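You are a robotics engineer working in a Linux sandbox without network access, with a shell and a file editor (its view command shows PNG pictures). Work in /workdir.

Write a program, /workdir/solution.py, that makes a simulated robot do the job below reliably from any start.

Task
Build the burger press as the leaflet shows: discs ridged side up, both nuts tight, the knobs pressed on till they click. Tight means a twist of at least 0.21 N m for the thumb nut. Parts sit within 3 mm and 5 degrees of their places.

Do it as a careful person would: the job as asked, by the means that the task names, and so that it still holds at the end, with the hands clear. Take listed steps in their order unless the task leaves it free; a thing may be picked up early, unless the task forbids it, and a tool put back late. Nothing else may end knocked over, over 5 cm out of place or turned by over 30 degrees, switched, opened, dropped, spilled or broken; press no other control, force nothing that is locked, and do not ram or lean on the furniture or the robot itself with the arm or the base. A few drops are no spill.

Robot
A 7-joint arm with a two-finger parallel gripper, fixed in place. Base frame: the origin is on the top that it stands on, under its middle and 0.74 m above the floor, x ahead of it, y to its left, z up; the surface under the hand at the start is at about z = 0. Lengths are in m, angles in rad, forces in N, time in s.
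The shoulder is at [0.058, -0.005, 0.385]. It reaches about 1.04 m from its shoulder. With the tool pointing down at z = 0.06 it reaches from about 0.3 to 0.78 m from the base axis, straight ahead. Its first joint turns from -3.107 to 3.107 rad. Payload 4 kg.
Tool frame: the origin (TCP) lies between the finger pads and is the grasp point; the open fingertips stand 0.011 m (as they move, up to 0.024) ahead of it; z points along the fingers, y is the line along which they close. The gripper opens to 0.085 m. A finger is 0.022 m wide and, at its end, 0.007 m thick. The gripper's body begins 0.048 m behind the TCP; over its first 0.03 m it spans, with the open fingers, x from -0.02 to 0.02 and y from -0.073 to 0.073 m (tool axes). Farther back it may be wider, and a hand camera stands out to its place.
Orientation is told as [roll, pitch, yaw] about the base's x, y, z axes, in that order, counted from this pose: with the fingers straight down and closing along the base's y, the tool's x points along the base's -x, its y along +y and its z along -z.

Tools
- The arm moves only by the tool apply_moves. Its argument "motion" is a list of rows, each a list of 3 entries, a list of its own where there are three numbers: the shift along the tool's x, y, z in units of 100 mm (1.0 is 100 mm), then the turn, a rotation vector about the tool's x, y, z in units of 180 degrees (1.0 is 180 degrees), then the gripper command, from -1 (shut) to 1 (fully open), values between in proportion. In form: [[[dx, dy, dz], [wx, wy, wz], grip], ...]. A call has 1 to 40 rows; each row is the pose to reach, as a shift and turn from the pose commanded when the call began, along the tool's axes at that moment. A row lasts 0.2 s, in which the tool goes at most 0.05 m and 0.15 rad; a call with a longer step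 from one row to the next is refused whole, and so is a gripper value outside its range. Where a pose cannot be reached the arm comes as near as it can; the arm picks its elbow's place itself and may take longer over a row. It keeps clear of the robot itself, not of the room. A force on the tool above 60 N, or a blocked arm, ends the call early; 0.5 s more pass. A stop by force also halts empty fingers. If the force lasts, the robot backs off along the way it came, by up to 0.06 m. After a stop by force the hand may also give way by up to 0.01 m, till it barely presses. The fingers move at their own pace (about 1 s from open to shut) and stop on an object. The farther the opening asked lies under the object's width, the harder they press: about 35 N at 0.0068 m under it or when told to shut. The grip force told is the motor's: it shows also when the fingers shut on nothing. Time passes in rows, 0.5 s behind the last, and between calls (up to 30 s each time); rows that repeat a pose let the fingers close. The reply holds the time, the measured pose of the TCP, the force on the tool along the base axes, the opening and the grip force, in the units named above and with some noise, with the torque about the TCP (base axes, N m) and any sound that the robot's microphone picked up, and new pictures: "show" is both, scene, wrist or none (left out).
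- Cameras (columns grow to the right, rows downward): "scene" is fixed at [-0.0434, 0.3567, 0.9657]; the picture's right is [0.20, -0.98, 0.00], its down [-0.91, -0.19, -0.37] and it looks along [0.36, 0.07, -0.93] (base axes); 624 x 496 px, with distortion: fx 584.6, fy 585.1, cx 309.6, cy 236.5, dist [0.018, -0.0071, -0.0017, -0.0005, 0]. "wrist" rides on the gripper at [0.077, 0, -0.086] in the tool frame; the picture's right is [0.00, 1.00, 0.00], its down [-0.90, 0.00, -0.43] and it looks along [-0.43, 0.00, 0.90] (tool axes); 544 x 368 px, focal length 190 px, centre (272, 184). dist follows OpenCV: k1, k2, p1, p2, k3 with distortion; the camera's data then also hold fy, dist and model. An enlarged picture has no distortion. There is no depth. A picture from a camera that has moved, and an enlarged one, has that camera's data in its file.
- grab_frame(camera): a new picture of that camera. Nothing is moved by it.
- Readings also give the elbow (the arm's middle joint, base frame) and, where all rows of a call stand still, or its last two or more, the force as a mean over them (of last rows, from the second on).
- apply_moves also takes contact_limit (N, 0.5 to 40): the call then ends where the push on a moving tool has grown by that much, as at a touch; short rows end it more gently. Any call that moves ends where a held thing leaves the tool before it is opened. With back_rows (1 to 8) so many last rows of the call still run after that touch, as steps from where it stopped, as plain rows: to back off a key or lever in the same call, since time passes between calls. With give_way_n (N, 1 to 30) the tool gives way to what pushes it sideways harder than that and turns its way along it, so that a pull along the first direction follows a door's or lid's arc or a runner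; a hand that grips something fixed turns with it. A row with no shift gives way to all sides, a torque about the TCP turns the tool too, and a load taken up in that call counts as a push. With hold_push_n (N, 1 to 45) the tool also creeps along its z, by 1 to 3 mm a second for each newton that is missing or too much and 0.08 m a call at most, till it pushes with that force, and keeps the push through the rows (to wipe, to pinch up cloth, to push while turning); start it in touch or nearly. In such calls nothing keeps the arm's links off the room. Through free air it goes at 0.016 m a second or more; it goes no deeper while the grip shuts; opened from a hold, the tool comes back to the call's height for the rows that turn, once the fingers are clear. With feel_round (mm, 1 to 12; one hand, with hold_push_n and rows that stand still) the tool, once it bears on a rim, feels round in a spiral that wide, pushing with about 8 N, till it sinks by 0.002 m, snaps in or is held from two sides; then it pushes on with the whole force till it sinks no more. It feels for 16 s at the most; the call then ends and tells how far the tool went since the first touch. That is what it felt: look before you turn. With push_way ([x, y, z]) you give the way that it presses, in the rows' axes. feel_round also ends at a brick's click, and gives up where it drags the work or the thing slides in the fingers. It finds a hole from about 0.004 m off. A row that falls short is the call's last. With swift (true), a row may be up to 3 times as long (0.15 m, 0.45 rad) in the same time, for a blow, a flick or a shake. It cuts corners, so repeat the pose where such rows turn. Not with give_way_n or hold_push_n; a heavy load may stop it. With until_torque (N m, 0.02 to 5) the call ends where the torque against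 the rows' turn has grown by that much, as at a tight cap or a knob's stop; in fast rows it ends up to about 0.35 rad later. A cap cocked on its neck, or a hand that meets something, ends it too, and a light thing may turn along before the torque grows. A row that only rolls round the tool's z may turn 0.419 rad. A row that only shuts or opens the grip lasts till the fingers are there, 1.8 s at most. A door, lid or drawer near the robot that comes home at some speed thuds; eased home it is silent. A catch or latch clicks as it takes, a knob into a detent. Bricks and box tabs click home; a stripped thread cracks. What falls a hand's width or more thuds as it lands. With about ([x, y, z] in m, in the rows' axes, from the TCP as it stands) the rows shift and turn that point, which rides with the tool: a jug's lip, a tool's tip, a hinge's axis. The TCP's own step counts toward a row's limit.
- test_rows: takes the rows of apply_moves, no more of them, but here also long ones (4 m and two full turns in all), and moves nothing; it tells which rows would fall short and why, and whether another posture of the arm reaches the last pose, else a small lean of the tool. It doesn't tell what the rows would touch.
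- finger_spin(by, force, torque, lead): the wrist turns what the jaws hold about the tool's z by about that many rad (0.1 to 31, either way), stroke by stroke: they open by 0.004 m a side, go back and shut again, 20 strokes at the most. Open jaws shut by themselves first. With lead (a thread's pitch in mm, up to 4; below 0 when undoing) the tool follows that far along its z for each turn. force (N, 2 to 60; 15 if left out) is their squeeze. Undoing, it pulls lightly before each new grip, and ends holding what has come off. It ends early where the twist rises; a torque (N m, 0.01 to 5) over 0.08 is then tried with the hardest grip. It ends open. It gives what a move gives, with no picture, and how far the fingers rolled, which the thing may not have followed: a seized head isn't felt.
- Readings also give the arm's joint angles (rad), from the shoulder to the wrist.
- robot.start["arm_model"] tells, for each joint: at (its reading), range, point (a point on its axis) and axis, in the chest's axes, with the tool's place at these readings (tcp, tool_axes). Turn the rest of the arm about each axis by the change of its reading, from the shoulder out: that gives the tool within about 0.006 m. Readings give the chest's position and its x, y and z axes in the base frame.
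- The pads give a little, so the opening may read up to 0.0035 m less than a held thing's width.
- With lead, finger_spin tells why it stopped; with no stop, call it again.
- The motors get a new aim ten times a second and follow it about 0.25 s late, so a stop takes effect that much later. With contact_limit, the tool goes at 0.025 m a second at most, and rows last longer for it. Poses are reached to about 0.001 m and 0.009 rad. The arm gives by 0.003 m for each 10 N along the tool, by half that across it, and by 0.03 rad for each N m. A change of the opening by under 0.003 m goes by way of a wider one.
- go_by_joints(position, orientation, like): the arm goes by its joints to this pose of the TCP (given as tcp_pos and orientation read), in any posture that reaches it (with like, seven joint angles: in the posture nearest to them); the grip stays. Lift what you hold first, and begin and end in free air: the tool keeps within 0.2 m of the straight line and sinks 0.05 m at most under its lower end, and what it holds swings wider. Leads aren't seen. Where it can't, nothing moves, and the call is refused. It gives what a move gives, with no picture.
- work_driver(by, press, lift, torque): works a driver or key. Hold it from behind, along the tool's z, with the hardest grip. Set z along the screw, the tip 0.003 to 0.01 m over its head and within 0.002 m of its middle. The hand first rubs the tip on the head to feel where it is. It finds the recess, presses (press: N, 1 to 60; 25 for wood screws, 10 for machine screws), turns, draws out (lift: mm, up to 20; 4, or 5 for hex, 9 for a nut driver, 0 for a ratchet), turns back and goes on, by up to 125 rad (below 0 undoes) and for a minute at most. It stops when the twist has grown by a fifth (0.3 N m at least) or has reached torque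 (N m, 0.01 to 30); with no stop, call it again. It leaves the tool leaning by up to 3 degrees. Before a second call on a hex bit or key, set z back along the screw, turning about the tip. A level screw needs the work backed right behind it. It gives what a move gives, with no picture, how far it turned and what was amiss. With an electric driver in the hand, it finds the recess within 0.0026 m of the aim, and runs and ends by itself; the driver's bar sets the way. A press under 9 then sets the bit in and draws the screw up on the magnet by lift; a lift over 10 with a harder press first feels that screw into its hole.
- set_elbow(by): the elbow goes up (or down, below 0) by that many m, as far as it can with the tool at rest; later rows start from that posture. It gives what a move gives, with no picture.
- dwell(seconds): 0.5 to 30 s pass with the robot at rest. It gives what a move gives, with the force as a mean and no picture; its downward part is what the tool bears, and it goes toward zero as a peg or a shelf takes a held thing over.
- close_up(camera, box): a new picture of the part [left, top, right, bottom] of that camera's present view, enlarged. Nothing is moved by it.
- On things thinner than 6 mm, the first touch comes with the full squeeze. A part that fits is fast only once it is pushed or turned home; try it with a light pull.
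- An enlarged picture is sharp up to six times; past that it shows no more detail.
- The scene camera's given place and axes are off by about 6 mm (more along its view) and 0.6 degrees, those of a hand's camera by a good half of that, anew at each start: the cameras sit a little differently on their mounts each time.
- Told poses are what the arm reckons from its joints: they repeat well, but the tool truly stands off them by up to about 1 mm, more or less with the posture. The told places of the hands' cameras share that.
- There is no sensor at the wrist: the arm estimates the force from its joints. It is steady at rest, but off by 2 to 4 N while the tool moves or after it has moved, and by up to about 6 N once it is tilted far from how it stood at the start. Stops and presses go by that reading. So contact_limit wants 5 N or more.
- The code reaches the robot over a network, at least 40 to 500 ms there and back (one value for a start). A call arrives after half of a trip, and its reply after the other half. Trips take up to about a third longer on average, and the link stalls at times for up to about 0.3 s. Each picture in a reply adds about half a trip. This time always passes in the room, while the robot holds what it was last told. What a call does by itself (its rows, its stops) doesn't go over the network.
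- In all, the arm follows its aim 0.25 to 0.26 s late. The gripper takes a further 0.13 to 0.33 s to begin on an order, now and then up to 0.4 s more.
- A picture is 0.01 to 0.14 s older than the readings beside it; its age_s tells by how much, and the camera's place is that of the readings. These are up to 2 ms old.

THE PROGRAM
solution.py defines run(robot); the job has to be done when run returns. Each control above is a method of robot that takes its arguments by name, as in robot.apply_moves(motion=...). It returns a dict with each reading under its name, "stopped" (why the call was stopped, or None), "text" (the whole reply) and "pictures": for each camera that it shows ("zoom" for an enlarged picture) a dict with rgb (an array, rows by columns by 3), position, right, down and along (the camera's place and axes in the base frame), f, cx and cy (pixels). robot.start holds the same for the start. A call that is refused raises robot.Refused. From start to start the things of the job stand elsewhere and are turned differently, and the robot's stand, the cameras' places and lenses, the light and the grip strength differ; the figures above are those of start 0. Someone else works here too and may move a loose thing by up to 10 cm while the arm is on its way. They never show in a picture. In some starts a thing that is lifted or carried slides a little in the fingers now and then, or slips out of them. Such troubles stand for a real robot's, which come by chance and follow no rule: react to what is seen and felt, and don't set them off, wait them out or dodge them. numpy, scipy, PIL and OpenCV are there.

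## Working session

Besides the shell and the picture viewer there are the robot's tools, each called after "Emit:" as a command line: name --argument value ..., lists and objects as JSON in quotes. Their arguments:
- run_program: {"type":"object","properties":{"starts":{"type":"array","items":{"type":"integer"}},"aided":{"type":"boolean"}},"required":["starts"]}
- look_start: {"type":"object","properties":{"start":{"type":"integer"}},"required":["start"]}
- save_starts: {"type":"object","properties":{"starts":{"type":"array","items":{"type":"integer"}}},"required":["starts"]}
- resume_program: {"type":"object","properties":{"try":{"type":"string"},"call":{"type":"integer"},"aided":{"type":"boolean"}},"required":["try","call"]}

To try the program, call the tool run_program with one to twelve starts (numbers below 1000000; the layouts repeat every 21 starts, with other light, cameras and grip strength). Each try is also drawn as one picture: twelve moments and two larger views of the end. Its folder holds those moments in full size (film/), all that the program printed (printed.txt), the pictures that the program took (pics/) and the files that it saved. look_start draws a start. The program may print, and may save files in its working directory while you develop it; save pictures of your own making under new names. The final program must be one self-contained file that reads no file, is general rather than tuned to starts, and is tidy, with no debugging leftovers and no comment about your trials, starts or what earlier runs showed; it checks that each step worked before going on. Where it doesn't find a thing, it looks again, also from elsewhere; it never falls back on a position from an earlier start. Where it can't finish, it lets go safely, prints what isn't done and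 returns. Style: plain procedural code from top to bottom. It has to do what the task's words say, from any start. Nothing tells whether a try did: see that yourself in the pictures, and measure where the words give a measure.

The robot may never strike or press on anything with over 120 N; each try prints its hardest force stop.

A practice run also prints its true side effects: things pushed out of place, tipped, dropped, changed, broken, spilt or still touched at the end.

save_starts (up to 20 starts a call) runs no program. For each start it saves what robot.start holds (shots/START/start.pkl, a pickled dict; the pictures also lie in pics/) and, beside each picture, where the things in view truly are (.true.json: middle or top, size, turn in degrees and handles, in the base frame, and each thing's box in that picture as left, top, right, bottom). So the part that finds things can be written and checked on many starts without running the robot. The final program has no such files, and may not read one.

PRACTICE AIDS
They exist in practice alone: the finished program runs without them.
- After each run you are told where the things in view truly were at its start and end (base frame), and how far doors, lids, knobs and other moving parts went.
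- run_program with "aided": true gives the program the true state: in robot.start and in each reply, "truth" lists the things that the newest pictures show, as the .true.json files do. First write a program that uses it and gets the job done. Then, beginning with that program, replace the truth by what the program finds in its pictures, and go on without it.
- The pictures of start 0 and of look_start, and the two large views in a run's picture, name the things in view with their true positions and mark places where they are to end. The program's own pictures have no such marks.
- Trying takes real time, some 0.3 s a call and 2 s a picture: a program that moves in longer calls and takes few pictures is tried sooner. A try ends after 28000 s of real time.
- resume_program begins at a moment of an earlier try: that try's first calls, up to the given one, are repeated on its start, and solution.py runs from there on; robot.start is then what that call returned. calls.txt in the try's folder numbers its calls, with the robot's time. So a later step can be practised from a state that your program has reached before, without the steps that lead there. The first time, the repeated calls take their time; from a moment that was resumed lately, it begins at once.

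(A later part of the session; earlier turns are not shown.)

View /workdir/v/a.jpg

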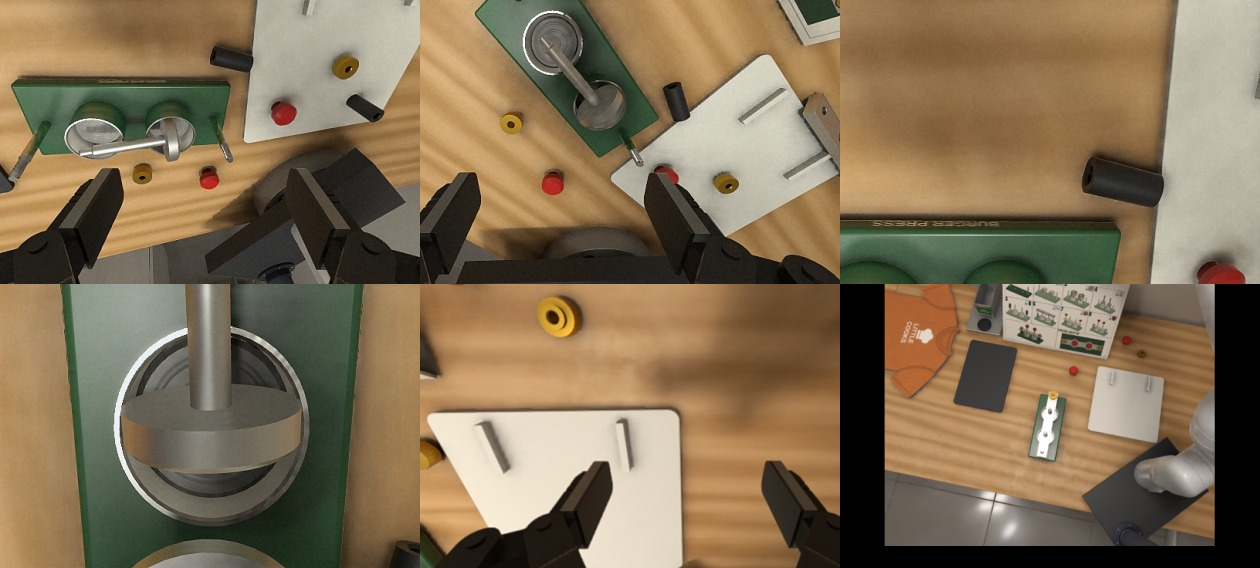

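```bash
cd /workdir && ls && wc -l src/*.py && cat src/p1_shapes.py src/p2_fit.py
```

```text
__pycache__
mk.sh
mont.py
pics
runs
shots
solution.py
src
start0
survey.py
survey.txt
v
x
  105 src/p1_shapes.py
  198 src/p2_fit.py
  387 src/p3_motion.py
  370 src/p4_find.py
  168 src/p5_look.py
  266 src/p6_hand.py
  272 src/p7_build.py
 1766 total
"""Builds the burger press: discs, rings, punches, sleeves, bridge, thumb nuts, knobs."""
from itertools import combinations, product

import cv2
import numpy as np
from numpy.lib.stride_tricks import sliding_window_view
from scipy.optimize import least_squares
from scipy.spatial.transform import Rotation

MM = 0.001
EX, EY, EZ = np.eye(3)

# ---------------------------------------------------------------------------
# The parts. A profile is a list of (radius, height) in mm, turned about z.
# ---------------------------------------------------------------------------
PROFILES = {
    "disc": [(0, 5), (9.5, 5), (9.5, 0), (26.5, 0), (26.5, 10), (24.6, 12.3), (0, 12.3)],
    "ring": [(27.1, 1.5), (27.9, 0), (29.5, 0), (29.5, 36), (27.9, 36), (27.1, 34.5), (27.1, 1.5)],
    "punch": [(0, 0), (24.5, 0), (26.5, 2), (26.5, 12), (6, 12), (6, 86.5), (4.5, 88), (4, 88), (4, 98.8),
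              (2.8, 100), (0, 100)],
    "sleeve": [(5.4, 1.5), (6.9, 0), (11, 0), (11, 48), (6.9, 48), (5.4, 46.5), (5.4, 1.5)],
    "nut": [(4.6, 1.6), (5.3, 0), (9, 0), (9, 5), (14.5, 5), (14.5, 18), (5.3, 18), (4.6, 16.4), (4.6, 1.6)],
    "knob": [(0, 12.3), (4.2, 12.3), (4.2, 1.5), (5.7, 0), (10, 0), (10, 12), (17, 15), (17, 25), (12, 30), (0, 30)],
    "rod": [(6, 74), (6, 86.5), (4.5, 88), (4, 88), (4, 98.8), (2.8, 100), (0, 100)],
    "post": [(4.8, 77), (4, 78), (4, 100.3), (3, 102), (0, 102)],
    "boss": [(8.8, 20), (8.8, 22.5), (7.1, 25), (0, 25)],
}
PROFILES = {name: np.array(points) * MM for name, points in PROFILES.items()}
COUNTS = {"disc": 2, "ring": 2, "punch": 2, "sleeve": 2, "bridge": 1, "nut": 2, "knob": 2}
MOULD_X, POST_X, POST_TOP = 41 * MM, 100 * MM, 102 * MM
BOXES = {"base": (239, 99, 19.5), "bridge": (231.7, 33.7, 12), "dark board": (190, 270, 8),
         "pale board": (260, 260, 8), "rib": (8, 60, 10), "leaflet": (420, 324, 1)}
BOXES = {name: np.array(size) * MM for name, size in BOXES.items()}
RIBS = np.array([(-70, 90, 8), (70, 90, 8)]) * MM
BASE_PINS = [("post", -POST_X), ("boss", -MOULD_X), ("boss", MOULD_X), ("post", POST_X)]
BRIDGE_HOLES = [(-POST_X, 5.5 * MM), (-MOULD_X, 6.8 * MM), (MOULD_X, 6.8 * MM), (POST_X, 5.5 * MM)]

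# ---------------------------------------------------------------------------
# The robot
# ---------------------------------------------------------------------------
SHOULDER = np.array([0.06, 0.0, 0.385])
UPPER_ARM, FOREARM, HAND = 0.4208, 0.3144, 0.3095
PICTURE, FOCUS = np.array([544, 368]), 190.2
MOUNT = np.array([[0, -0.902585, -0.430511, 0.077], [1, 0, 0, 0], [0, -0.430511, 0.902585, -0.086], [0, 0, 0, 1]])
FULL_OPEN = 0.085

# What is known about the robot and the table; run() fills it.
state = {}


# ---------------------------------------------------------------------------
# Geometry. A pose is a 4 x 4 matrix.
# ---------------------------------------------------------------------------
def norm(v):
    return np.linalg.norm(v, axis=-1)


def unit(v):
    return v / np.maximum(norm(v), 1e-12)[..., None]


def turn(vector):
    return Rotation.from_rotvec(vector).as_matrix()


def turn_vector(matrix):
    return Rotation.from_matrix(matrix[:3, :3]).as_rotvec()


def angle_between(a, b):
    return np.arctan2(norm(np.cross(a, b)), a @ b)


def swing(a, b):
    """The shortest turn from direction a to direction b."""
    axis = np.cross(a, b)
    return turn(unit(axis if norm(axis) > 1e-9 else EX) * angle_between(a, b))


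def heading(angle):
    return np.array([np.cos(angle), np.sin(angle), 0.0])


def wrap(angle):
    return (angle + np.pi) % (2 * np.pi) - np.pi


def pose_of(position, axes=np.eye(3)):
    pose = np.eye(4)
    pose[:3, :3], pose[:3, 3] = axes, position
    return pose


def shifted(pose, shift):
    return pose_of(pose[:3, 3] + shift, pose[:3, :3])


def place(pose, points):
    return np.asarray(points) @ pose[:3, :3].T + pose[:3, 3]


def local(pose, points):
    return (np.asarray(points) - pose[:3, 3]) @ pose[:3, :3]


# ---------------------------------------------------------------------------
# Fitting a part's edges to pictures
# ---------------------------------------------------------------------------
def make_view(picture):
    """A picture with its camera, and a pyramid of it for edge searches."""
    axes = Rotation.from_matrix(np.column_stack([picture[k] for k in ("right", "down", "along")])).as_matrix()
    rgb = np.ascontiguousarray(picture["rgb"], dtype=np.uint8)
    levels = [cv2.GaussianBlur(24 * np.sqrt(rgb.astype(np.float32) + 16), (0, 0), 0.7)]
    for _ in range(3):
        levels.append(cv2.pyrDown(levels[-1]))
    grain = [np.median(norm(level[2::3, ::3] - level[:-2:3, ::3])) / 2 for level in levels]
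    return {"rgb": rgb, "levels": levels, "grain": grain, "told": pose_of(picture["position"], axes),
            "f": picture["f"], "centre": np.array([picture["cx"], picture["cy"]]) - 0.5, "opening": None}


def camera_of(view):
    return view["told"] @ state["camera_fix"]


def project(view, points):
    seen = local(camera_of(view), points)
    return view["centre"] + view["f"] * seen[..., :2] / np.maximum(seen[..., 2:], 1e-3)


def in_sight(view, points, margin=3):
    """Which points lie inside the picture and not behind the fingers."""
    pixels = project(view, points)
    size = np.array(view["rgb"].shape[1::-1])
    good = np.all((pixels > margin) & (pixels < size - 1 - margin), axis=-1)
    if view["opening"] is None:
        return good
    mount = MOUNT @ state["camera_fix"]
    eye = mount[:3, 3]
    ray = place(mount, local(camera_of(view), points)) - eye
    ray[np.abs(ray) < 1e-9] = 1e-9
    half, tip = view["opening"] / 2 + MM, fingertip(view["opening"]) + MM
    for side in (-1, 1):
        for x, y, z in ((0.012, 0.012, tip), (0.02, 0.03, tip - 0.036)):
            a = (np.array([-x, side * half, -0.08]) - eye) / ray
            b = (np.array([x, side * (half + y), z]) - eye) / ray
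            enter, leave = np.minimum(a, b).max(-1), np.maximum(a, b).min(-1)
            good &= ~((enter < leave) & (enter < 1) & (leave > 0))
    return good


def circle_edge(radius, height, spacing):
    count = int(np.clip(2 * np.pi * radius / spacing, 14, 70))
    angles = (np.arange(count) + 0.5) * 2 * np.pi / count
    c, s = np.cos(angles), np.sin(angles)
    return np.column_stack([radius * c, radius * s, np.full(count, height), -s, c, 0 * c])


def line_edge(a, b, spacing):
    count = max(1, int(norm(b - a) / spacing))
    points = a + np.outer((np.arange(count) + 0.5) / count, b - a)
    return np.hstack([points, np.tile(unit(b - a), (count, 1))])


def hidden_by(profile, points, eye):
    """Which points the turned body hides from the eye."""
    ray = unit(eye - points)
    rise = np.where(np.abs(ray[:, 2:]) < 1e-3, 1e-3, ray[:, 2:])
    slope = (ray[:, :2] / rise)[:, None]
    (r, z), (dr, dz) = profile[:-1].T, np.diff(profile, axis=0).T
    start = points[:, None, :2] + slope * (z - points[:, 2:])[..., None]
    step = slope * dz[:, None]
    a = (step ** 2).sum(-1) - dr ** 2 + 1e-18
    b = (start * step).sum(-1) - r * dr
    root = b * b - a * ((start ** 2).sum(-1) - r ** 2)
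    hidden = np.zeros(len(points), bool)
    for sign in (-1, 1):
        s = (sign * np.sqrt(np.abs(root)) - b) / a
        ahead = (z + s * dz - points[:, 2:]) / rise
        hidden |= ((root > 0) & (s > 0) & (s < 1) & (ahead > 0.5 * MM)).any(1)
    return hidden


def turned_edges(profile, eye, spacing):
    """Visible creases and outlines of a turned body, as rows of point and tangent."""
    edges = [circle_edge(r, z, spacing) for r, z in np.unique(profile, axis=0) if r > 0]
    bearing, distance = np.arctan2(eye[1], eye[0]), norm(eye[:2])
    for (r, low), (r_next, high) in zip(profile[:-1], profile[1:]):
        if r == r_next and high - low > 3 * MM and distance > r + 0.15 * abs(eye[2]):
            for sign in (-1, 1):
                foot = r * heading(bearing + sign * np.arccos(r / distance))
                edges.append(line_edge(foot + low * EZ, foot + high * EZ, spacing * norm(eye) / distance))
    edges = np.vstack(edges)
    return edges[~hidden_by(profile, edges[:, :3], eye)]


def box_edges(size, eye, spacing):
    """Visible edges of a box that stands on the origin."""
    middle, axes, edges = EZ * size[2] / 2, np.diag(size / 2), []
    for i, j, k in ((0, 1, 2), (1, 2, 0), (2, 0, 1)):
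        for a in (-1, 1):
            for b in (-1, 1):
                if a * (eye - middle)[j] > size[j] / 2 or b * (eye - middle)[k] > size[k] / 2:
                    centre = middle + a * axes[j] + b * axes[k]
                    edges.append(line_edge(centre - axes[i], centre + axes[i], spacing))
    return np.vstack(edges)


def model_edges(kind, eye):
    """The edges of a part that show from the eye, in the part's own axes."""
    if kind in PROFILES:
        return turned_edges(PROFILES[kind], eye, PROFILES[kind][:, 0].max() / 12 + 0.6 * MM)
    along, size = np.eye(6)[0], BOXES[kind]
    edges = [box_edges(size, eye, size.sum() / 55)]
    if kind == "bridge":
        edges += [circle_edge(r, size[2] * (eye[2] > 0), 1.6 * MM) + x * along for x, r in BRIDGE_HOLES]
    if kind == "base":
        edges += [turned_edges(PROFILES[name], eye - x * EX, 1.5 * MM) + x * along for name, x in BASE_PINS]
    return np.vstack(edges)


def edge_matches(kind, pose, view, reach):
    """For each model point in sight, the picture's strongest edges across it within reach."""
    camera = camera_of(view)
    edges = model_edges(kind, local(pose, camera[:3, 3]))
    points, tangents = place(pose, edges[:, :3]), edges[:, 3:] @ pose[:3, :3].T
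    good = in_sight(view, points)
    if good.sum() < max(12, 0.2 * len(good)):
        return None
    points, tangents = points[good], tangents[good]
    pixels = project(view, points)
    along = unit(project(view, points + 1e-4 * tangents) - pixels)
    across = along[:, ::-1] * [-1, 1]
    span = reach * view["f"] / np.median(local(camera, points)[:, 2])
    level = int(np.clip(np.ceil(np.log2(span / 10)), 0, 3))
    half = int(np.clip(span / 2 ** level, 3, 16)) + 2
    steps = np.arange(-half, half + 1)
    grid = pixels[:, None] / 2 ** level + steps[:, None] * across[:, None]
    lines = [cv2.remap(view["levels"][level], (grid + k * along[:, None]).astype(np.float32), None,
                       cv2.INTER_LINEAR, borderMode=cv2.BORDER_REPLICATE) for k in (-1.2, 0, 1.2)]
    mean = sum(lines) / 3
    slope = norm(mean[:, 2:] - mean[:, :-2]) / 2
    left, top, right = slope[:, :-2], slope[:, 1:-1], slope[:, 2:]
    clean = np.maximum(top - norm(lines[2] - lines[0])[:, 2:-2] / 2, 0) * ((top > left) & (top >= right))
    floor = 1.0 + 1.2 * view["grain"][level]
    strength = clean ** 2 / (clean ** 2 + floor ** 2) * (0.75 + 0.25 * np.minimum(clean / 15, 1))
    offset = steps[2:-2] + np.clip(0.5 * (right - left) / np.maximum(2 * top - left - right, 1e-6), -0.5, 0.5)
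    best = np.argsort(-strength, axis=1)[:, :4]
    pull = np.column_stack([((project(view, points + 1e-5 * axis) - pixels) * across).sum(1) for axis in np.eye(3)])
    return {"points": points, "pull": pull * 1e5 / 2 ** level, "share": good.mean(),
            "offset": np.take_along_axis(offset, best, 1), "strength": np.take_along_axis(strength, best, 1)}


def edge_scores(kind, pose, views):
    """Per picture, the share of the model's edges that it bears out; nan where the part is out of sight."""
    scores = []
    for view in views:
        found = edge_matches(kind, pose, view, MM)
        if found is None:
            scores.append(np.nan)
            continue
        blur = max(0.8, 0.25 * MM * np.median(norm(found["pull"])))
        scores.append((found["strength"] * np.exp(-0.5 * (found["offset"] / blur) ** 2)).max(1).mean())
    return np.array(scores)


def freedom(shift, tilt, axes=np.eye(3)):
    """How far a fit may shift (m) and turn (rad) along the given axes."""
    basis = np.zeros((6, 6))
    basis[:3, :3], basis[3:, 3:] = axes * shift, axes * tilt
    return basis


def fit(kind, pose, views, basis, reach, tries=24):
    """Moves the pose within the freedom given till the model's edges lie on those of the pictures."""
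    chance = np.random.default_rng(0)
    moved = np.zeros(6)
    for stage, reach in enumerate((reach, max(reach / 2.5, MM), MM, 0.7 * MM)):
        found = [m for m in (edge_matches(kind, pose, view, reach) for view in views) if m]
        if not found:
            break
        points, pull, offset, strength = (np.vstack([m[key] for m in found])
                                          for key in ("points", "pull", "offset", "strength"))
        middle = points.mean(0)
        lever = np.hstack([pull, np.cross(points - middle, pull)]) @ basis
        squares = (lever[:, :, None] * lever[:, None]).reshape(-1, 36)
        guesses = chance.normal(size=(tries if stage < 2 else 1, 6)) * (0.7, 0.3, 0, 0)[stage]
        guesses[0] = 0
        for blur in (2.5, 2, 1.6, 1.3, 1, 0.8, 0.8) if stage < 2 else (1.2, 1, 0.8):
            miss = offset.T[:, None] - guesses @ lever.T
            weight = strength.T[:, None] / (1 + 0.25 * (miss / blur) ** 2) ** 3
            nearest = weight.argmax(0)[None]
            miss, weight = np.take_along_axis(miss, nearest, 0)[0], weight.max(0)
            stiff = 2 * blur ** 2
            left = (weight @ squares).reshape(-1, 6, 6) + stiff * np.eye(6)
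            right = (weight * miss) @ lever - stiff * (guesses + moved)
            guesses = guesses + np.linalg.solve(left, right[..., None])[..., 0]
        best = guesses[np.argmax(weight.sum(1) - 0.5 * ((guesses + moved) ** 2).sum(1))]
        moved += best
        shift, spin = np.split(basis @ best, 2)
        pose = pose_of(middle + shift, turn(spin)) @ shifted(pose, -middle)
    return pose
```

```bash
cd /workdir && cat src/p3_motion.py src/p4_find.py
```

```text
# ---------------------------------------------------------------------------
# Reach and free room
# ---------------------------------------------------------------------------
def fingertip(opening):
    """How far the fingertips stand ahead of the TCP."""
    link = 0.057
    return 0.024 - link + np.sqrt(link ** 2 - (opening / 2 - 0.0062) ** 2)


def hand_balls(opening):
    """The hand as balls (x, y, z, radius) in the tool's axes; the fingertips' corners come first."""
    tip, half = fingertip(opening), opening / 2
    balls = [(x, side * (half + y), tip - back, 0) for back in (0, 0.011, 0.022, 0.034)
             for side in (-1, 1) for x in (-0.011, 0, 0.011) for y in (0, 0.0075 + back / 4)]
    for side in (-1, 1):
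        root, knuckle = np.array([half + 0.016, tip - 0.048]), np.array([0.04 + 0.52 * half, -0.07])
        for y, z in np.linspace(root, knuckle, 4):
            balls += [(x, side * y, z, 0.012) for x in (-0.008, 0.008)]
        balls += [(0, side * 0.045, -0.085, 0.018), (0.064, side * 0.03, -0.153, 0.018)]
        balls += [(-0.05, side * 0.012, z, 0.015) for z in (-0.096, -0.113)]
    balls += [(0.08, 0, -0.099, 0.022), (0.064, 0, -0.153, 0.018), (0, 0, -0.09, 0.04), (0, 0, -0.12, 0.04)]
    balls += [(0, 0, z, 0.048) for z in (-0.16, -0.2, -0.24, -0.28)] + [(0, 0, -HAND, 0.065)]
    return np.array(balls)


def part_points(kind):
    """Points that span a part, in its own axes."""
    if kind in BOXES:
        return BOXES[kind] * [(x, y, z) for x in np.linspace(-0.5, 0.5, 17) for y in (-0.5, 0.5) for z in (0, 1)]
    return np.array([r * heading(a) + z * EZ for r, z in PROFILES[kind] for a in np.arange(12) * np.pi / 6])


def part_height(kind):
    return BOXES[kind][2] if kind in BOXES else PROFILES[kind][:, 1].max()


def part_middle(kind, pose):
    return place(pose, EZ * part_height(kind) / 2)


def solids_of(kind, pose):
    """Solids round a part: (pose, three half sizes) is a box, (pose, radius and half height) a cylinder."""
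    height = part_height(kind)
    half = BOXES[kind] / 2 if kind in BOXES else [PROFILES[kind][:, 0].max(), height / 2]
    solids = [(EZ * height / 2, half)]
    if kind == "punch":
        solids = [(EZ * height / 2, [0.007, height / 2]), (EZ * 0.006, [half[0], 0.006])]
    if kind == "base":
        solids += [([x, 0, POST_TOP / 2], [0.006, POST_TOP / 2]) for x in (-POST_X, POST_X)]
    if kind == "pale board":
        solids += [(foot + EZ * BOXES["rib"] / 2, BOXES["rib"] / 2) for foot in RIBS]
    return [(pose @ pose_of(middle), np.array(half)) for middle, half in solids]


def robot_solids():
    """The robot's own foot, plate, column and mast."""
    return [(pose_of([0, 0, 0]), np.array([0.109, 0.043])),
            (pose_of([0, 0, 0.05]), np.array([0.09, 0.03])),
            (pose_of([0.01, 0.0415, 0.0815]), np.array([0.11, 0.175, 0.015])),
            (pose_of([0.06, 0, 0.27]), np.array([0.052, 0.175])),
            (pose_of([-0.054, 0.19, 0.5]), np.array([0.045, 0.41]))]


def obstacles(without=()):
    """Everything known but the table top, the boards and the things named."""
    solids = robot_solids() + state["room"]
    for thing in state["things"]:
        if not any(thing is other for other in without):
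            solids += solids_of(thing["kind"], thing["pose"])
    return solids


def distance_to(solids, points):
    """The distance of each point from the nearest solid; below zero inside one."""
    flat = points.reshape(-1, 3)
    nearest = np.full(len(flat), 1.0)
    for pose, half in solids:
        x, y, z = np.abs(local(pose, flat)).T
        over = np.array([x, y, z] if len(half) == 3 else [np.hypot(x, y), z]) - half[:, None]
        outside = np.sqrt((np.maximum(over, 0) ** 2).sum(0))
        nearest = np.minimum(nearest, outside + np.minimum(over.max(0), 0))
    return nearest.reshape(points.shape[:-1])


def carried_balls():
    """The hand as it now is, with what it holds."""
    balls = hand_balls(state["opening"])
    if state["held"] is None:
        return balls
    points = place(state["held"]["pose"], part_points(state["held"]["kind"]))
    return np.vstack([balls, np.column_stack([points, np.zeros(len(points))])])


def spread(poses, balls):
    poses = np.asarray(poses)
    return balls[:, :3] @ poses[:, :3, :3].transpose(0, 2, 1) + poses[:, None, :3, 3]


def clearance(poses, balls, solids):
    return (distance_to(solids, spread(poses, balls)) - balls[:, 3]).min(1)


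def lowest(poses, balls):
    """How near the balls come to the table and the boards."""
    points = spread(poses, balls)
    return (np.minimum(points[..., 2], distance_to(state["boards"], points)) - balls[:, 3]).min(1)


def wrist_of(poses):
    """Where the wrist is, seen from the shoulder."""
    return poses[..., :3, 3] - HAND * poses[..., :3, 2] - SHOULDER


def in_reach(poses, slack=0.0):
    """Which poses the elbow and the wrist's bend allow."""
    poses = np.asarray(poses)
    wrist = wrist_of(poses)
    span, way = norm(wrist), unit(wrist)
    cosine = np.clip((span ** 2 + FOREARM ** 2 - UPPER_ARM ** 2) / (2 * span * FOREARM), -1, 1)[..., None]
    forearm = cosine * way - np.sqrt(1 - cosine ** 2) * unit(EZ - way * way[..., 2:])
    bend = np.arccos(np.clip((forearm * poses[..., :3, 2]).sum(-1), -1, 1))
    return ((span > 0.265 - slack) & (span < 0.716 + slack) & (bend < 1.9 + 8 * slack)
            & (norm(wrist[..., :2]) > 0.16 - slack))


def bearing_and_twist(pose):
    """Which way the arm points, and how far the hand is turned from having its camera outward."""
    wrist = wrist_of(pose)
    x, z = pose[..., :3, 0], pose[..., :3, 2]
    level = x + z * (x[..., 2:] / (1 - z[..., 2:]))
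    bearing = np.arctan2(wrist[..., 1], wrist[..., 0])
    return bearing, wrap(np.arctan2(level[..., 1], level[..., 0]) - bearing)


def hand_axes(yaw, pointing=-EZ):
    """Tool axes with the camera on the side of yaw and the fingers along pointing."""
    return swing(-EZ, pointing) @ np.column_stack([heading(yaw), heading(yaw - np.pi / 2), -EZ])


def leaning(bearing, angle):
    return np.sin(angle) * heading(bearing) - np.cos(angle) * EZ


def bearing_of(point):
    return np.arctan2(point[1] - SHOULDER[1], point[0] - SHOULDER[0])


def least_lean(point, step):
    """The least outward lean of the fingers, in whole steps, with which the TCP reaches the point."""
    bearing = bearing_of(point)
    for lean in sorted(step * np.arange(-12, 13), key=abs):
        if abs(lean) < 0.4 and in_reach(pose_of(point, hand_axes(bearing, leaning(bearing, lean))), 0.01):
            return lean
    return 0.0


def with_span(pose, near, far):
    """The pose, shifted in or out till the wrist's distance from the shoulder lies between near and far."""
    wrist = wrist_of(pose)
    out = norm(wrist[:2])
    limits = np.sqrt(np.maximum(np.array([near, far]) ** 2 - wrist[2] ** 2, 0.16 ** 2))
    return shifted(pose, unit(wrist * [1, 1, 0]) * (np.clip(out, *limits) - out))


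def easy_span(*poses):
    """The wrist's comfortable distances from the shoulder, widened to take in the poses."""
    spans = norm(wrist_of(np.array(poses)))
    return min(0.285, spans.min()), max(0.7, spans.max())


def raised_to(pose, height):
    return with_span(shifted(pose, EZ * max(height - pose[2, 3], 0)), *easy_span(pose))


def sweep(start, goal):
    """Poses after start up to goal that keep the wrist within its reach and its turning range."""
    (bearing_a, twist_a), (bearing_b, twist_b) = bearing_and_twist(start), bearing_and_twist(goal)
    wound = state["joints"][4] + state["joints"][6]
    yaw_a, yaw_b = bearing_a + wound + wrap(twist_a - wound), bearing_b + twist_b
    count = int(max(norm(goal[:3, 3] - start[:3, 3]) / 0.025, abs(yaw_b - yaw_a) / 0.15,
                    angle_between(start[:3, 2], goal[:3, 2]) / 0.1)) + 2
    poses = []
    for s in np.linspace(0, 1, count)[1:]:
        blend = (1 - s) * start + s * goal
        pose = pose_of(blend[:3, 3], hand_axes(yaw_a + s * (yaw_b - yaw_a), unit(blend[:3, 2])))
        poses.append(with_span(pose, *easy_span(start, goal)))
    return poses


def find_route(goal):
    """The lowest clear way to a pose, or None."""
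    start, balls, solids = state["tool"], carried_balls(), obstacles()
    rises = (None, 0, 0.03, 0.06, 0.1, 0.15, 0.2, 0.28)
    for (headroom, detour), rise in product(((0.1, 0), (0.1, 0.42), (0.04, 0), (0.04, 0.52)), rises):
        corners = [start, goal]
        if rise is not None:
            corners[1:1] = [raised_to(pose, max(start[2, 3], goal[2, 3]) + rise) for pose in corners]
            corners[2:2] = [with_span(pose, detour, 1) for pose in corners[1:3] if detour]
        poses = np.array([start] + [pose for a, b in zip(corners, corners[1:]) for pose in sweep(a, b)])
        if not in_reach(poses[2:], 0.012).all():
            continue
        room = np.minimum(clearance(poses, balls, solids), (lowest(poses, balls) - 0.015) * 0.025 / headroom)
        needed = np.minimum.reduce([room[end] - 0.003 + 0.2 * norm((poses - poses[end])[:, :2, 3]) for end in (0, -1)])
        if np.all(room >= np.minimum(needed, 0.025)):
            return list(poses[1:])
    return None


# ---------------------------------------------------------------------------
# Moving
# ---------------------------------------------------------------------------
def note(reply):
    """Keeps the readings of a reply."""
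    axes = Rotation.from_euler("xyz", reply["orientation"]).as_matrix() @ np.diag([-1.0, 1.0, -1.0])
    state.update(tool=pose_of(reply["tcp_pos"], axes), opening=reply["width"], joints=reply["joint angles"],
                 elbow=np.array(reply["elbow"]), heard=state["heard"] + str(reply.get("heard", "")))
    return reply


def rows_to(poses):
    """Rows for poses that follow one another; their turns run on past half a circle."""
    rows, last = [], np.zeros(3)
    for pose in poses:
        step = np.linalg.inv(state["tool"]) @ pose
        short = turn_vector(step)
        last = min((short, short - 2 * np.pi * unit(short)), key=lambda spin: norm(spin - last))
        rows.append([(step[:3, 3] * 10).tolist(), (last / np.pi).tolist(), state["grip"]])
    return rows


def paced(poses, stride):
    """The way through the poses, cut into rows that start and end gently."""
    poses = [state["tool"]] + list(poses)
    turns = [turn_vector(b[:3, :3] @ a[:3, :3].T) for a, b in zip(poses, poses[1:])]
    shifts = np.diff([pose[:3, 3] for pose in poses], axis=0)
    lengths = np.maximum(np.maximum(norm(shifts) / stride, norm(np.array(turns)) / 0.135), 1e-6)
    ends = np.cumsum(lengths)
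    marks = [ends[-1]]
    if ends[-1] > 1:
        marks = list(np.linspace(0.45, ends[-1] - 0.35, int(ends[-1] - 0.8) + 2)) + marks
    rows = []
    for mark in marks:
        i = min(np.searchsorted(ends, mark), len(ends) - 1)
        s = 1 - (ends[i] - mark) / lengths[i]
        rows.append(pose_of(poses[i][:3, 3] + s * shifts[i], turn(s * turns[i]) @ poses[i][:3, :3]))
    return rows


def follow(poses, stride=0.045, **options):
    """Goes through the poses; tells whether the last was reached."""
    rows = paced(poses, stride)
    for first in range(0, len(rows), 40):
        batch = rows[first:first + 40]
        reply = note(state["robot"].apply_moves(motion=rows_to(batch), **options))
        miss = np.linalg.inv(state["tool"]) @ batch[-1]
        if reply["stopped"] or norm(miss[:3, 3]) > 0.006 or norm(turn_vector(miss)) > 0.04:
            return False
    return True


def shift_by(shift, stride=0.045, **options):
    return follow([shifted(state["tool"], shift)], stride, **options)


def arm_can_follow(poses):
    keep = np.unique(np.linspace(0, len(poses) - 1, min(len(poses), 38)).astype(int).tolist() + [max(len(poses) - 2, 0)])
    try:
        return "fall short" not in state["robot"].test_rows(motion=rows_to([poses[i] for i in keep]))["text"]
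    except state["robot"].Refused:
        return False


def unwind():
    """Lifts the hand high and takes the arm by its joints into a plain posture."""
    follow([raised_to(state["tool"], 0.38)])
    bearing = float(state["ahead"] + np.clip(bearing_and_twist(state["tool"])[0] - state["ahead"], -0.6, 0.3))
    for out, twist in product((0.42, 0.32, 0.52), (0, -1.5, 1.5)):
        try:
            note(state["robot"].go_by_joints(position=(SHOULDER + out * heading(bearing)).tolist(),
                                             orientation=[0, 0, float(wrap(bearing + twist + np.pi))],
                                             like=[bearing, 0.3, 0, 1.6, 0, 1.25, twist]))
            return
        except state["robot"].Refused:
            continue


def ease_arm():
    """Undoes a wrist that has turned over, and lifts an elbow that has wandered to one side."""
    way = wrist_of(state["tool"])
    if angle_between(np.cross(way, state["elbow"] - SHOULDER), np.cross(way, EZ)) > 0.7:
        note(state["robot"].set_elbow(by=0.3))
    if abs(state["joints"][4]) > 2.2:
        unwind()


def travel(goal, then=()):
    """Goes to a pose by a clear way, provided that the arm could go on through the poses of then."""
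    ease_arm()
    route = find_route(goal)
    return route is not None and arm_can_follow(route + list(then)) and follow(route)


def set_opening(opening):
    state["grip"] = float(np.clip(2 * opening / FULL_OPEN - 1, -1, 1))
    note(state["robot"].apply_moves(motion=rows_to([state["tool"]])))


# ---------------------------------------------------------------------------
# Taking pictures
# ---------------------------------------------------------------------------
def wrist_view(picture):
    """A view from the hand's camera, placed by the tool's readings."""
    view = make_view(picture)
    state["tool"] = pose_of(state["tool"][:3, 3], view["told"][:3, :3] @ MOUNT[:3, :3].T)
    view.update(told=state["tool"] @ MOUNT, opening=state["opening"])
    return view


def close_up(corner, size):
    box = [int(v) for v in (*corner, *(corner + size))]
    return state["robot"].close_up(camera="wrist", box=box)["pictures"]["zoom"]


def snap(points, margin):
    """An enlarged picture that takes in the points, with a margin in metres."""
    seen = local(state["tool"] @ MOUNT @ state["camera_fix"], np.atleast_2d(points))
    scale = FOCUS / np.maximum(seen[:, 2:], 0.03)
    low, high = ((seen[:, :2] - margin) * scale).min(0), ((seen[:, :2] + margin) * scale).max(0)
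    size = np.ceil(PICTURE * np.clip(((high - low) / PICTURE).max(), 1 / 6, 1))
    return wrist_view(close_up(np.clip(np.round((PICTURE + low + high - size) / 2), 0, PICTURE - size), size))


def wide_view():
    """All that the hand's camera sees past the fingers, joined from six enlarged pictures."""
    size = PICTURE // 3 + 2
    tiles = [close_up(np.array([left, top]), size) for top in (0, size[1] - 3)
             for left in (0, (PICTURE[0] - size[0]) // 2, PICTURE[0] - size[0])]
    first = tiles[0]
    whole = np.zeros((2 * PICTURE[1] - 16, 3 * PICTURE[0] - 20, 3), np.uint8)
    for tile in tiles:
< truncated lines 341-479 >
... & (response >= cv2.dilate(response, window)))
    best = np.argsort(-response[rows, columns])[:most]
    return np.column_stack([columns[best], rows[best]])


def edge_field(rgb):
    """For each cell, the cosine and sine of twice its gradient's angle, fading where there is no edge."""
    image = np.sqrt(rgb + np.float32(16))
    gx, gy = cv2.Sobel(image, -1, 1, 0), cv2.Sobel(image, -1, 0, 1)
    xx, yy, xy = (cv2.transform(a * b, np.ones((1, 3))) for a, b in ((gx, gx), (gy, gy), (gx, gy)))
    return np.array([xx - yy, 2 * xy]) / (xx + yy + 16)


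def circle_response(rgb, radius):
    """How well the edges round each cell make a circle."""
    width = MM + radius / 20
    reach = int((radius + 2 * width) / PITCH)
    y, x = np.mgrid[-reach:reach + 1, -reach:reach + 1] * PITCH
    band = np.exp(-0.5 * ((np.hypot(x, y) - radius) / width) ** 2)
    angle = 2 * np.arctan2(y, x)
    return sum(cv2.filter2D(field, -1, wave * band / band.sum())
               for field, wave in zip(edge_field(rgb), (np.cos(angle), np.sin(angle))))


def bridge_guesses(holes):
    """Poses of a bridge whose holes would fall on at least three of those seen."""
    guesses = []
    apart = norm(holes[:, None] - holes)
    for i, j in zip(*np.nonzero(np.abs(apart / (POST_X + MOULD_X) - 1) < 0.09)):
        way = (holes[j] - holes[i]) / (POST_X + MOULD_X)
        middle = holes[i] + POST_X * way
        misses = [norm(holes - middle - x * way).min() for x in (-MOULD_X, POST_X)]
        if min(misses) < 0.003:
            pose = pose_of(middle - EZ * part_height("bridge"), turn(EZ * np.arctan2(way[1], way[0])))
            guesses.append((np.minimum(misses, 0.006).sum(), pose))
    return [pose for _, pose in sorted(guesses, key=lambda guess: guess[0])[:5]]


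def guesses_in(view, area, kind):
    """Rough upright poses at which the view may show a part of that kind."""
    radius, height = MARKS.get(kind, (None, part_height(kind) / 2))
    rgb, cover = chart(view, area, height + 0.004), chart_cover(view, area, height + 0.004)
    if radius is None:
        mask = (coloured(rgb, COLOURS[kind]) & cover).astype(np.float32)
        response = cv2.GaussianBlur(mask, (0, 0), 0.009 / PITCH) - cv2.blur(mask, (int(0.075 / PITCH),) * 2)
    else:
        response = circle_response(rgb, radius) * cover
    if kind == "bridge":
        return bridge_guesses(chart_points(area, peaks(response, 0.15, 80, 0.008), height + 0.004))
    cells = peaks(response, 0.2, 8 if radius else 6, 0.015)
    return [pose_of(point) for point in chart_points(area, cells, 0.004)]


def lying_guesses(view, area, kind):
    """Rough poses at which the view's edges match the outline of such a part on its side."""
    eye, tile, reach = camera_of(view)[:3, 3], 64, 56
    lying = pose_of([0, 0, 0], turn(EY * LYING[kind])) @ pose_of(-EZ * part_height(kind) / 2)
    height = 0.004 - place(lying, part_points(kind))[:, 2].min()
    cover = chart_cover(view, area, height)
    fields = [cv2.GaussianBlur(field, (0, 0), 1) for field in edge_field(chart(view, area, height)) * cover]
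    windows = sliding_window_view(np.pad(fields, [(0, 0)] + [(reach, reach + tile)] * 2), (tile, tile), (1, 2))
    found = []
    for left, top in product(range(0, len(cover), tile), repeat=2):
        if cover[top:top + tile, left:left + tile].mean() < 0.15:
            continue
        middle = chart_points(area, [left + tile // 2, top + tile // 2], height)
        for yaw in np.arange(0, 2 * np.pi if kind == "punch" else np.pi, np.pi / 18):
            pose = pose_of(middle, turn(EZ * yaw)) @ lying
            edges = model_edges(kind, local(pose, eye))[::2]
            rays = place(pose, [edges[:, :3], edges[:, :3] + 1e-4 * edges[:, 3:]]) - eye
            cells, onward = (eye + rays * (height - eye[2]) / rays[..., 2:] - middle)[..., :2] / PITCH
            angle = 2 * np.arctan2(*(onward - cells).T[::-1])
            columns, rows = (np.clip(cells, -reach, reach).round().astype(int) + reach + [left, top]).T
            response = -np.tensordot(np.float32([np.cos(angle), np.sin(angle)]), windows[:, rows, columns], 2)
            _, score, _, cell = cv2.minMaxLoc(response / len(edges))
            found.append((score, shifted(pose, np.append(np.array(cell) - tile // 2, 0) * PITCH)))
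    guesses = []
    for _, pose in sorted(found, key=lambda guess: -guess[0])[:60]:
        if sum(norm(part_middle(kind, pose) - part_middle(kind, other)) < 0.03 for other in guesses) < 2:
            guesses.append(pose)
    return guesses[:6]


def raised_guesses(view, kind, guesses):
    """The guesses that may show a part lying on the press, moved up along the line of sight."""
    eye, raised = camera_of(view)[:3, 3], []
    for guess, rise in product(guesses, (0.016, 0.04, 0.076)):
        ray = eye - part_middle(kind, guess)
        raised.append(shifted(guess, ray * rise / ray[2]))
    return [pose for pose in raised if over_base(part_middle(kind, pose))]


def over_base(point):
    return np.all(np.abs(local(state["base"]["pose"], point))[:2] < BOXES["base"][:2] / 2)


def likeness(kind, pose, views):
    """How well the views bear out a part at that pose by its edges and its colour, from 0 to 1."""
    scores = []
    for view, score in zip(views, edge_scores(kind, pose, views)):
        if np.isnan(score):
            continue
        if kind in COLOURS:
            middle = part_middle(kind, pose)
            points = middle + 0.7 * (place(pose, part_points(kind)) - middle)
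            columns, rows = project(view, points[in_sight(view, points)]).round().astype(int).T
            share = coloured(view["rgb"][rows, columns], COLOURS[kind]).sum() / max(len(rows), 1)
            score *= min(0.4 + share, 1)
        scores.append(score)
    return np.mean(sorted(scores)[-3:]) if scores else 0.0


def resting_axes(kind):
    """Directions in which the axis of a part may point when it is not upright."""
    tilts = {"disc": [0.3, np.pi], "ring": [0.3, 1.57], "punch": [0.2, 1.82], "sleeve": [1.57],
             "nut": [0.7, 1.57, np.pi], "knob": [1.1, 1.57, np.pi], "bridge": []}[kind]
    return [-leaning(a, tilt) for tilt in tilts
            for a in np.linspace(0, 2 * np.pi, 1 if tilt > 3 else 6 if tilt < 1 else 10, endpoint=False)]


def settle(kind, guess, views, reach=0.008, enough=SURE):
    """The pose near the guess that the views bear out best, as (likeness, pose)."""
    def fitted(start):
        basis = freedom(reach / 2, [0.25, 0.05, 0.02] if kind == "bridge" else [0.12, 0.12, 0], start[:3, :3])
        pose = fit(kind, start, views, basis, reach, tries=12)
        sunk = max(-place(pose, part_points(kind))[:, 2].min() - 0.004, 0)
        return likeness(kind, pose, views) - 20 * sunk - 0.04 * (pose[2, 2] < 0.9), pose

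    results = [fitted(guess)]
    if 0.25 * (kind in MARKS) < results[0][0] < enough:
        middle = place(guess, EZ * (MARKS[kind][1] if kind in MARKS and guess[2, 2] > 0.9 else part_height(kind) / 2))
        turns = [swing(guess[:3, 2], axis) for axis in [EZ] + resting_axes(kind)]
        if kind == "bridge":
            turns = [turn(guess[:3, 0] * roll) for roll in (-0.45, 0.45)]
        results += [fitted(pose_of(middle, spin) @ shifted(guess, -middle)) for spin in turns]
    score, pose = max(results, key=lambda result: result[0])
    if kind in ("ring", "sleeve", "bridge") and pose[2, 2] < 0:
        pose = pose @ pose_of(EZ * part_height(kind), turn(EX * np.pi))
    return score, pose


def overlap(a, b):
    """Whether two things would take up the same room."""
    return any(distance_to(solids_of(one["kind"], one["pose"]), part_middle(other["kind"], other["pose"])) < 0.006
               for one, other in ((a, b), (b, a)))


def own_share(kind, pose, view):
    """The share of a part's edges that do not fall on those of the parts already built in."""
    eye, rays = camera_of(view)[:3, 3], []
    for name, at in [(kind, pose)] + [(thing["kind"], thing["pose"]) for thing in state["things"] if "step" in thing]:
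        rays.append(unit(place(at, model_edges(name, local(at, eye))[:, :3]) - eye))
    nearest = (rays[0] @ np.vstack([EZ] + rays[1:]).T).max(1)
    return np.mean(nearest < np.cos(0.0015 / norm(pose[:3, 3] - eye)))


def find_parts(views, area, kinds, fallen=False):
    """The parts of those kinds that the views show, the surest first; with fallen, in odd poses too."""
    found = []
    for kind in kinds:
        tried = []
        guesses = [guess for view in views for guess in guesses_in(view, area, kind)]
        if fallen:
            lying = lying_guesses(views[-1], area, kind) if kind in LYING else []
            guesses += lying + raised_guesses(views[-1], kind, guesses_in(views[-1], area, kind) + lying)
        for guess in guesses:
            if any(norm((guess - other)[:3, 3]) + 0.05 * norm((guess - other)[:3, 2]) < near for other, near in tried):
                continue
            showing = [view for view in views if unhidden(view, part_middle(kind, guess)[None])[0]]
            score, pose = settle(kind, guess, showing)
            score *= max([own_share(kind, pose, view) for view in showing], default=0)
            tried.append((guess, 0.02 if score > SURE else 0.005))
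            found.append({"kind": kind, "pose": pose, "score": score * (0.85 if len(showing) == 1 else 1)})
    kept = []
    for thing in sorted(found, key=lambda thing: -thing["score"]):
        if thing["score"] > 0.3 and not any(overlap(thing, other) for other in kept):
            kept.append(thing)
    return kept


def find_box(views, area, kind):
    """The pose of the base or of a board, by its colour and outline, or None."""
    size, coarse = BOXES[kind], 3
    mask = colour_chart(views, area, size[2], COLOURS[kind])[::coarse, ::coarse]
    y, x = np.mgrid[-48:49, -48:49] * PITCH * coarse
    best, pose = 0.4, None
    for yaw in np.arange(60) * np.pi / 60:
        beyond = (np.abs(np.dstack([x, y]) @ turn(EZ * yaw)[:2, :2]) - size[:2] / 2).max(-1)
        inside, rim = beyond < 0, (beyond > 0) & (beyond < 0.02)
        _, score, _, cell = cv2.minMaxLoc(cv2.filter2D(mask, -1, inside / inside.sum() - 0.7 * rim / rim.sum()))
        if score > best:
            best, pose = score, pose_of(chart_points(area, np.array(cell) * coarse, 0), turn(EZ * yaw))
    if pose is None:
        return None
    pose = fit(kind, pose, views, freedom([0.004, 0.004, 0], [0, 0, 0.03]), 0.01)
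    if kind == "pale board":
        quarters = [pose @ pose_of([0, 0, 0], turn(EZ * k * np.pi / 2)) for k in range(4)]
        pose = max(quarters, key=lambda board: sum(likeness("rib", board @ pose_of(foot), views) for foot in RIBS))
    return pose


def features_of(rgb):
    """The pixels and codes of a picture's distinctive spots, found strip by strip to spare memory."""
    grey, pixels, codes = cv2.cvtColor(rgb, cv2.COLOR_RGB2GRAY), [], []
    for left in range(0, grey.shape[1] - 40, 400):
        marks, found = cv2.SIFT_create(1000).detectAndCompute(grey[:, left:left + 412], None)
        pixels += [np.add(mark.pt, [left, 0]) for mark in marks]
        codes += list(found) if marks else []
    return np.array(pixels), np.array(codes)


def raised_points(views):
    """Points above the table that two of the views agree on."""
    for view in views:
        if "features" not in view:
            view["features"] = features_of(view["rgb"])
    points = [np.zeros((0, 3))]
    for a, b in combinations([view for view in views if len(view["features"][0]) > 10], 2):
        matches = cv2.BFMatcher().knnMatch(a["features"][1], b["features"][1], k=2)
        pairs = np.array([(m.queryIdx, m.trainIdx) for m, n in matches if m.distance < 0.75 * n.distance], int)
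        rays = []
        for view, index in zip((a, b), pairs.reshape(-1, 2).T):
            flat = (view["features"][0][index] - view["centre"]) / view["f"]
            rays.append(unit(np.column_stack([flat, np.ones(len(flat))]) @ camera_of(view)[:3, :3].T))
        gap, normal = camera_of(b)[:3, 3] - camera_of(a)[:3, 3], np.cross(*rays)
        depth = (np.cross(gap, rays[1]) * normal).sum(1) / np.maximum((normal ** 2).sum(1), 1e-9)
        good = (np.abs(unit(normal) @ gap) < 0.012) & (norm(normal) > 0.12) & (depth > 0.2)
        points.append((camera_of(a)[:3, 3] + depth[:, None] * rays[0])[good])
    points = np.vstack(points)
    return points[(points[:, 2] > 0.03) & (points[:, 2] < 0.35)]


def find_leaflet(views):
    """The pose of the slanting leaflet, its y up the slope, or None."""
    points, chance, best = raised_points(views), np.random.default_rng(0), []
    for _ in range(400 if len(points) > 20 else 0):
        a, b, c = points[chance.choice(len(points), 3, replace=False)]
        normal = unit(np.cross(b - a, c - a))
        near = points[np.abs((points - a) @ normal) < 0.008]
        if 0.3 < abs(normal[2]) < 0.85 and len(near) > len(best):
            best = near
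    if len(best) < 20:
        return None
    best = best[norm(best - np.median(best, axis=0)) < 0.35]
    normal = np.linalg.svd(best - best.mean(0), full_matrices=False)[2][2]
    normal *= np.sign(normal[2])
    level = unit(np.cross(EZ, normal))
    pose = pose_of(best.mean(0), np.column_stack([level, np.cross(normal, level), normal]))
    pose = pose @ pose_of([np.percentile(local(pose, best)[:, 0], [2, 98]).mean(),
                           BOXES["leaflet"][1] / 2 - pose[2, 3] / pose[2, 1], 0])
    fits = [fit("leaflet", pose @ pose_of(EX * x), views, freedom([0.012, 0.005, 0.005], 0.02, pose[:3, :3]), 0.025)
            for x in np.arange(-4, 5) * 0.025]
    return max(fits, key=lambda sheet: likeness("leaflet", sheet, views))


def map_room(views, area):
    """Notes the leaflet, what stands beside it, the walls and the bare table; tells whether that worked."""
    state.update(room=[], front=pose_of(-9 * EY))
    leaflet = find_leaflet(views)
    if leaflet is None:
        return False
    half = BOXES["leaflet"] / 2
    foot = pose_of(place(leaflet, -EY * half) * [1, 1, 0], turn(EZ * np.arctan2(leaflet[1, 0], leaflet[0, 0])))
    back = local(foot, place(leaflet, EY * half))[1] + 0.03
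    room = [(leaflet @ pose_of(-EZ * 0.1), half + EZ * 0.1), (foot @ pose_of(EY * (back + 1)), np.array([3, 1, 3]))]
    state["room"] = list(room)
    wood = cv2.erode((colour_chart(views, area, 0, "wood") > 0.4).astype(np.uint8), np.ones((9, 9), np.uint8))
    bare = local(foot, chart_points(area, np.argwhere(wood[::8, ::8])[:, ::-1] * 8, 0))
    if len(bare) < 100:
        return False
    for side in (-1, 1):
        beside = (foot @ pose_of([side * (half[0] + 0.1), back / 2 + 0.01, 0]), np.array([0.1, back / 2, 0.11]))
        if (distance_to([beside], place(foot, bare)) < 0).sum() * (8 * PITCH) ** 2 < 0.4 * 0.2 * back:
            room.append(beside)
        room.append((foot @ pose_of(EX * side * (np.percentile(side * bare[:, 0], 99.7) + 1)), np.array([1, 3, 3])))
    state.update(room=room, front=foot @ pose_of(EY * np.percentile(bare[:, 1], 0.5)))
    return True
```

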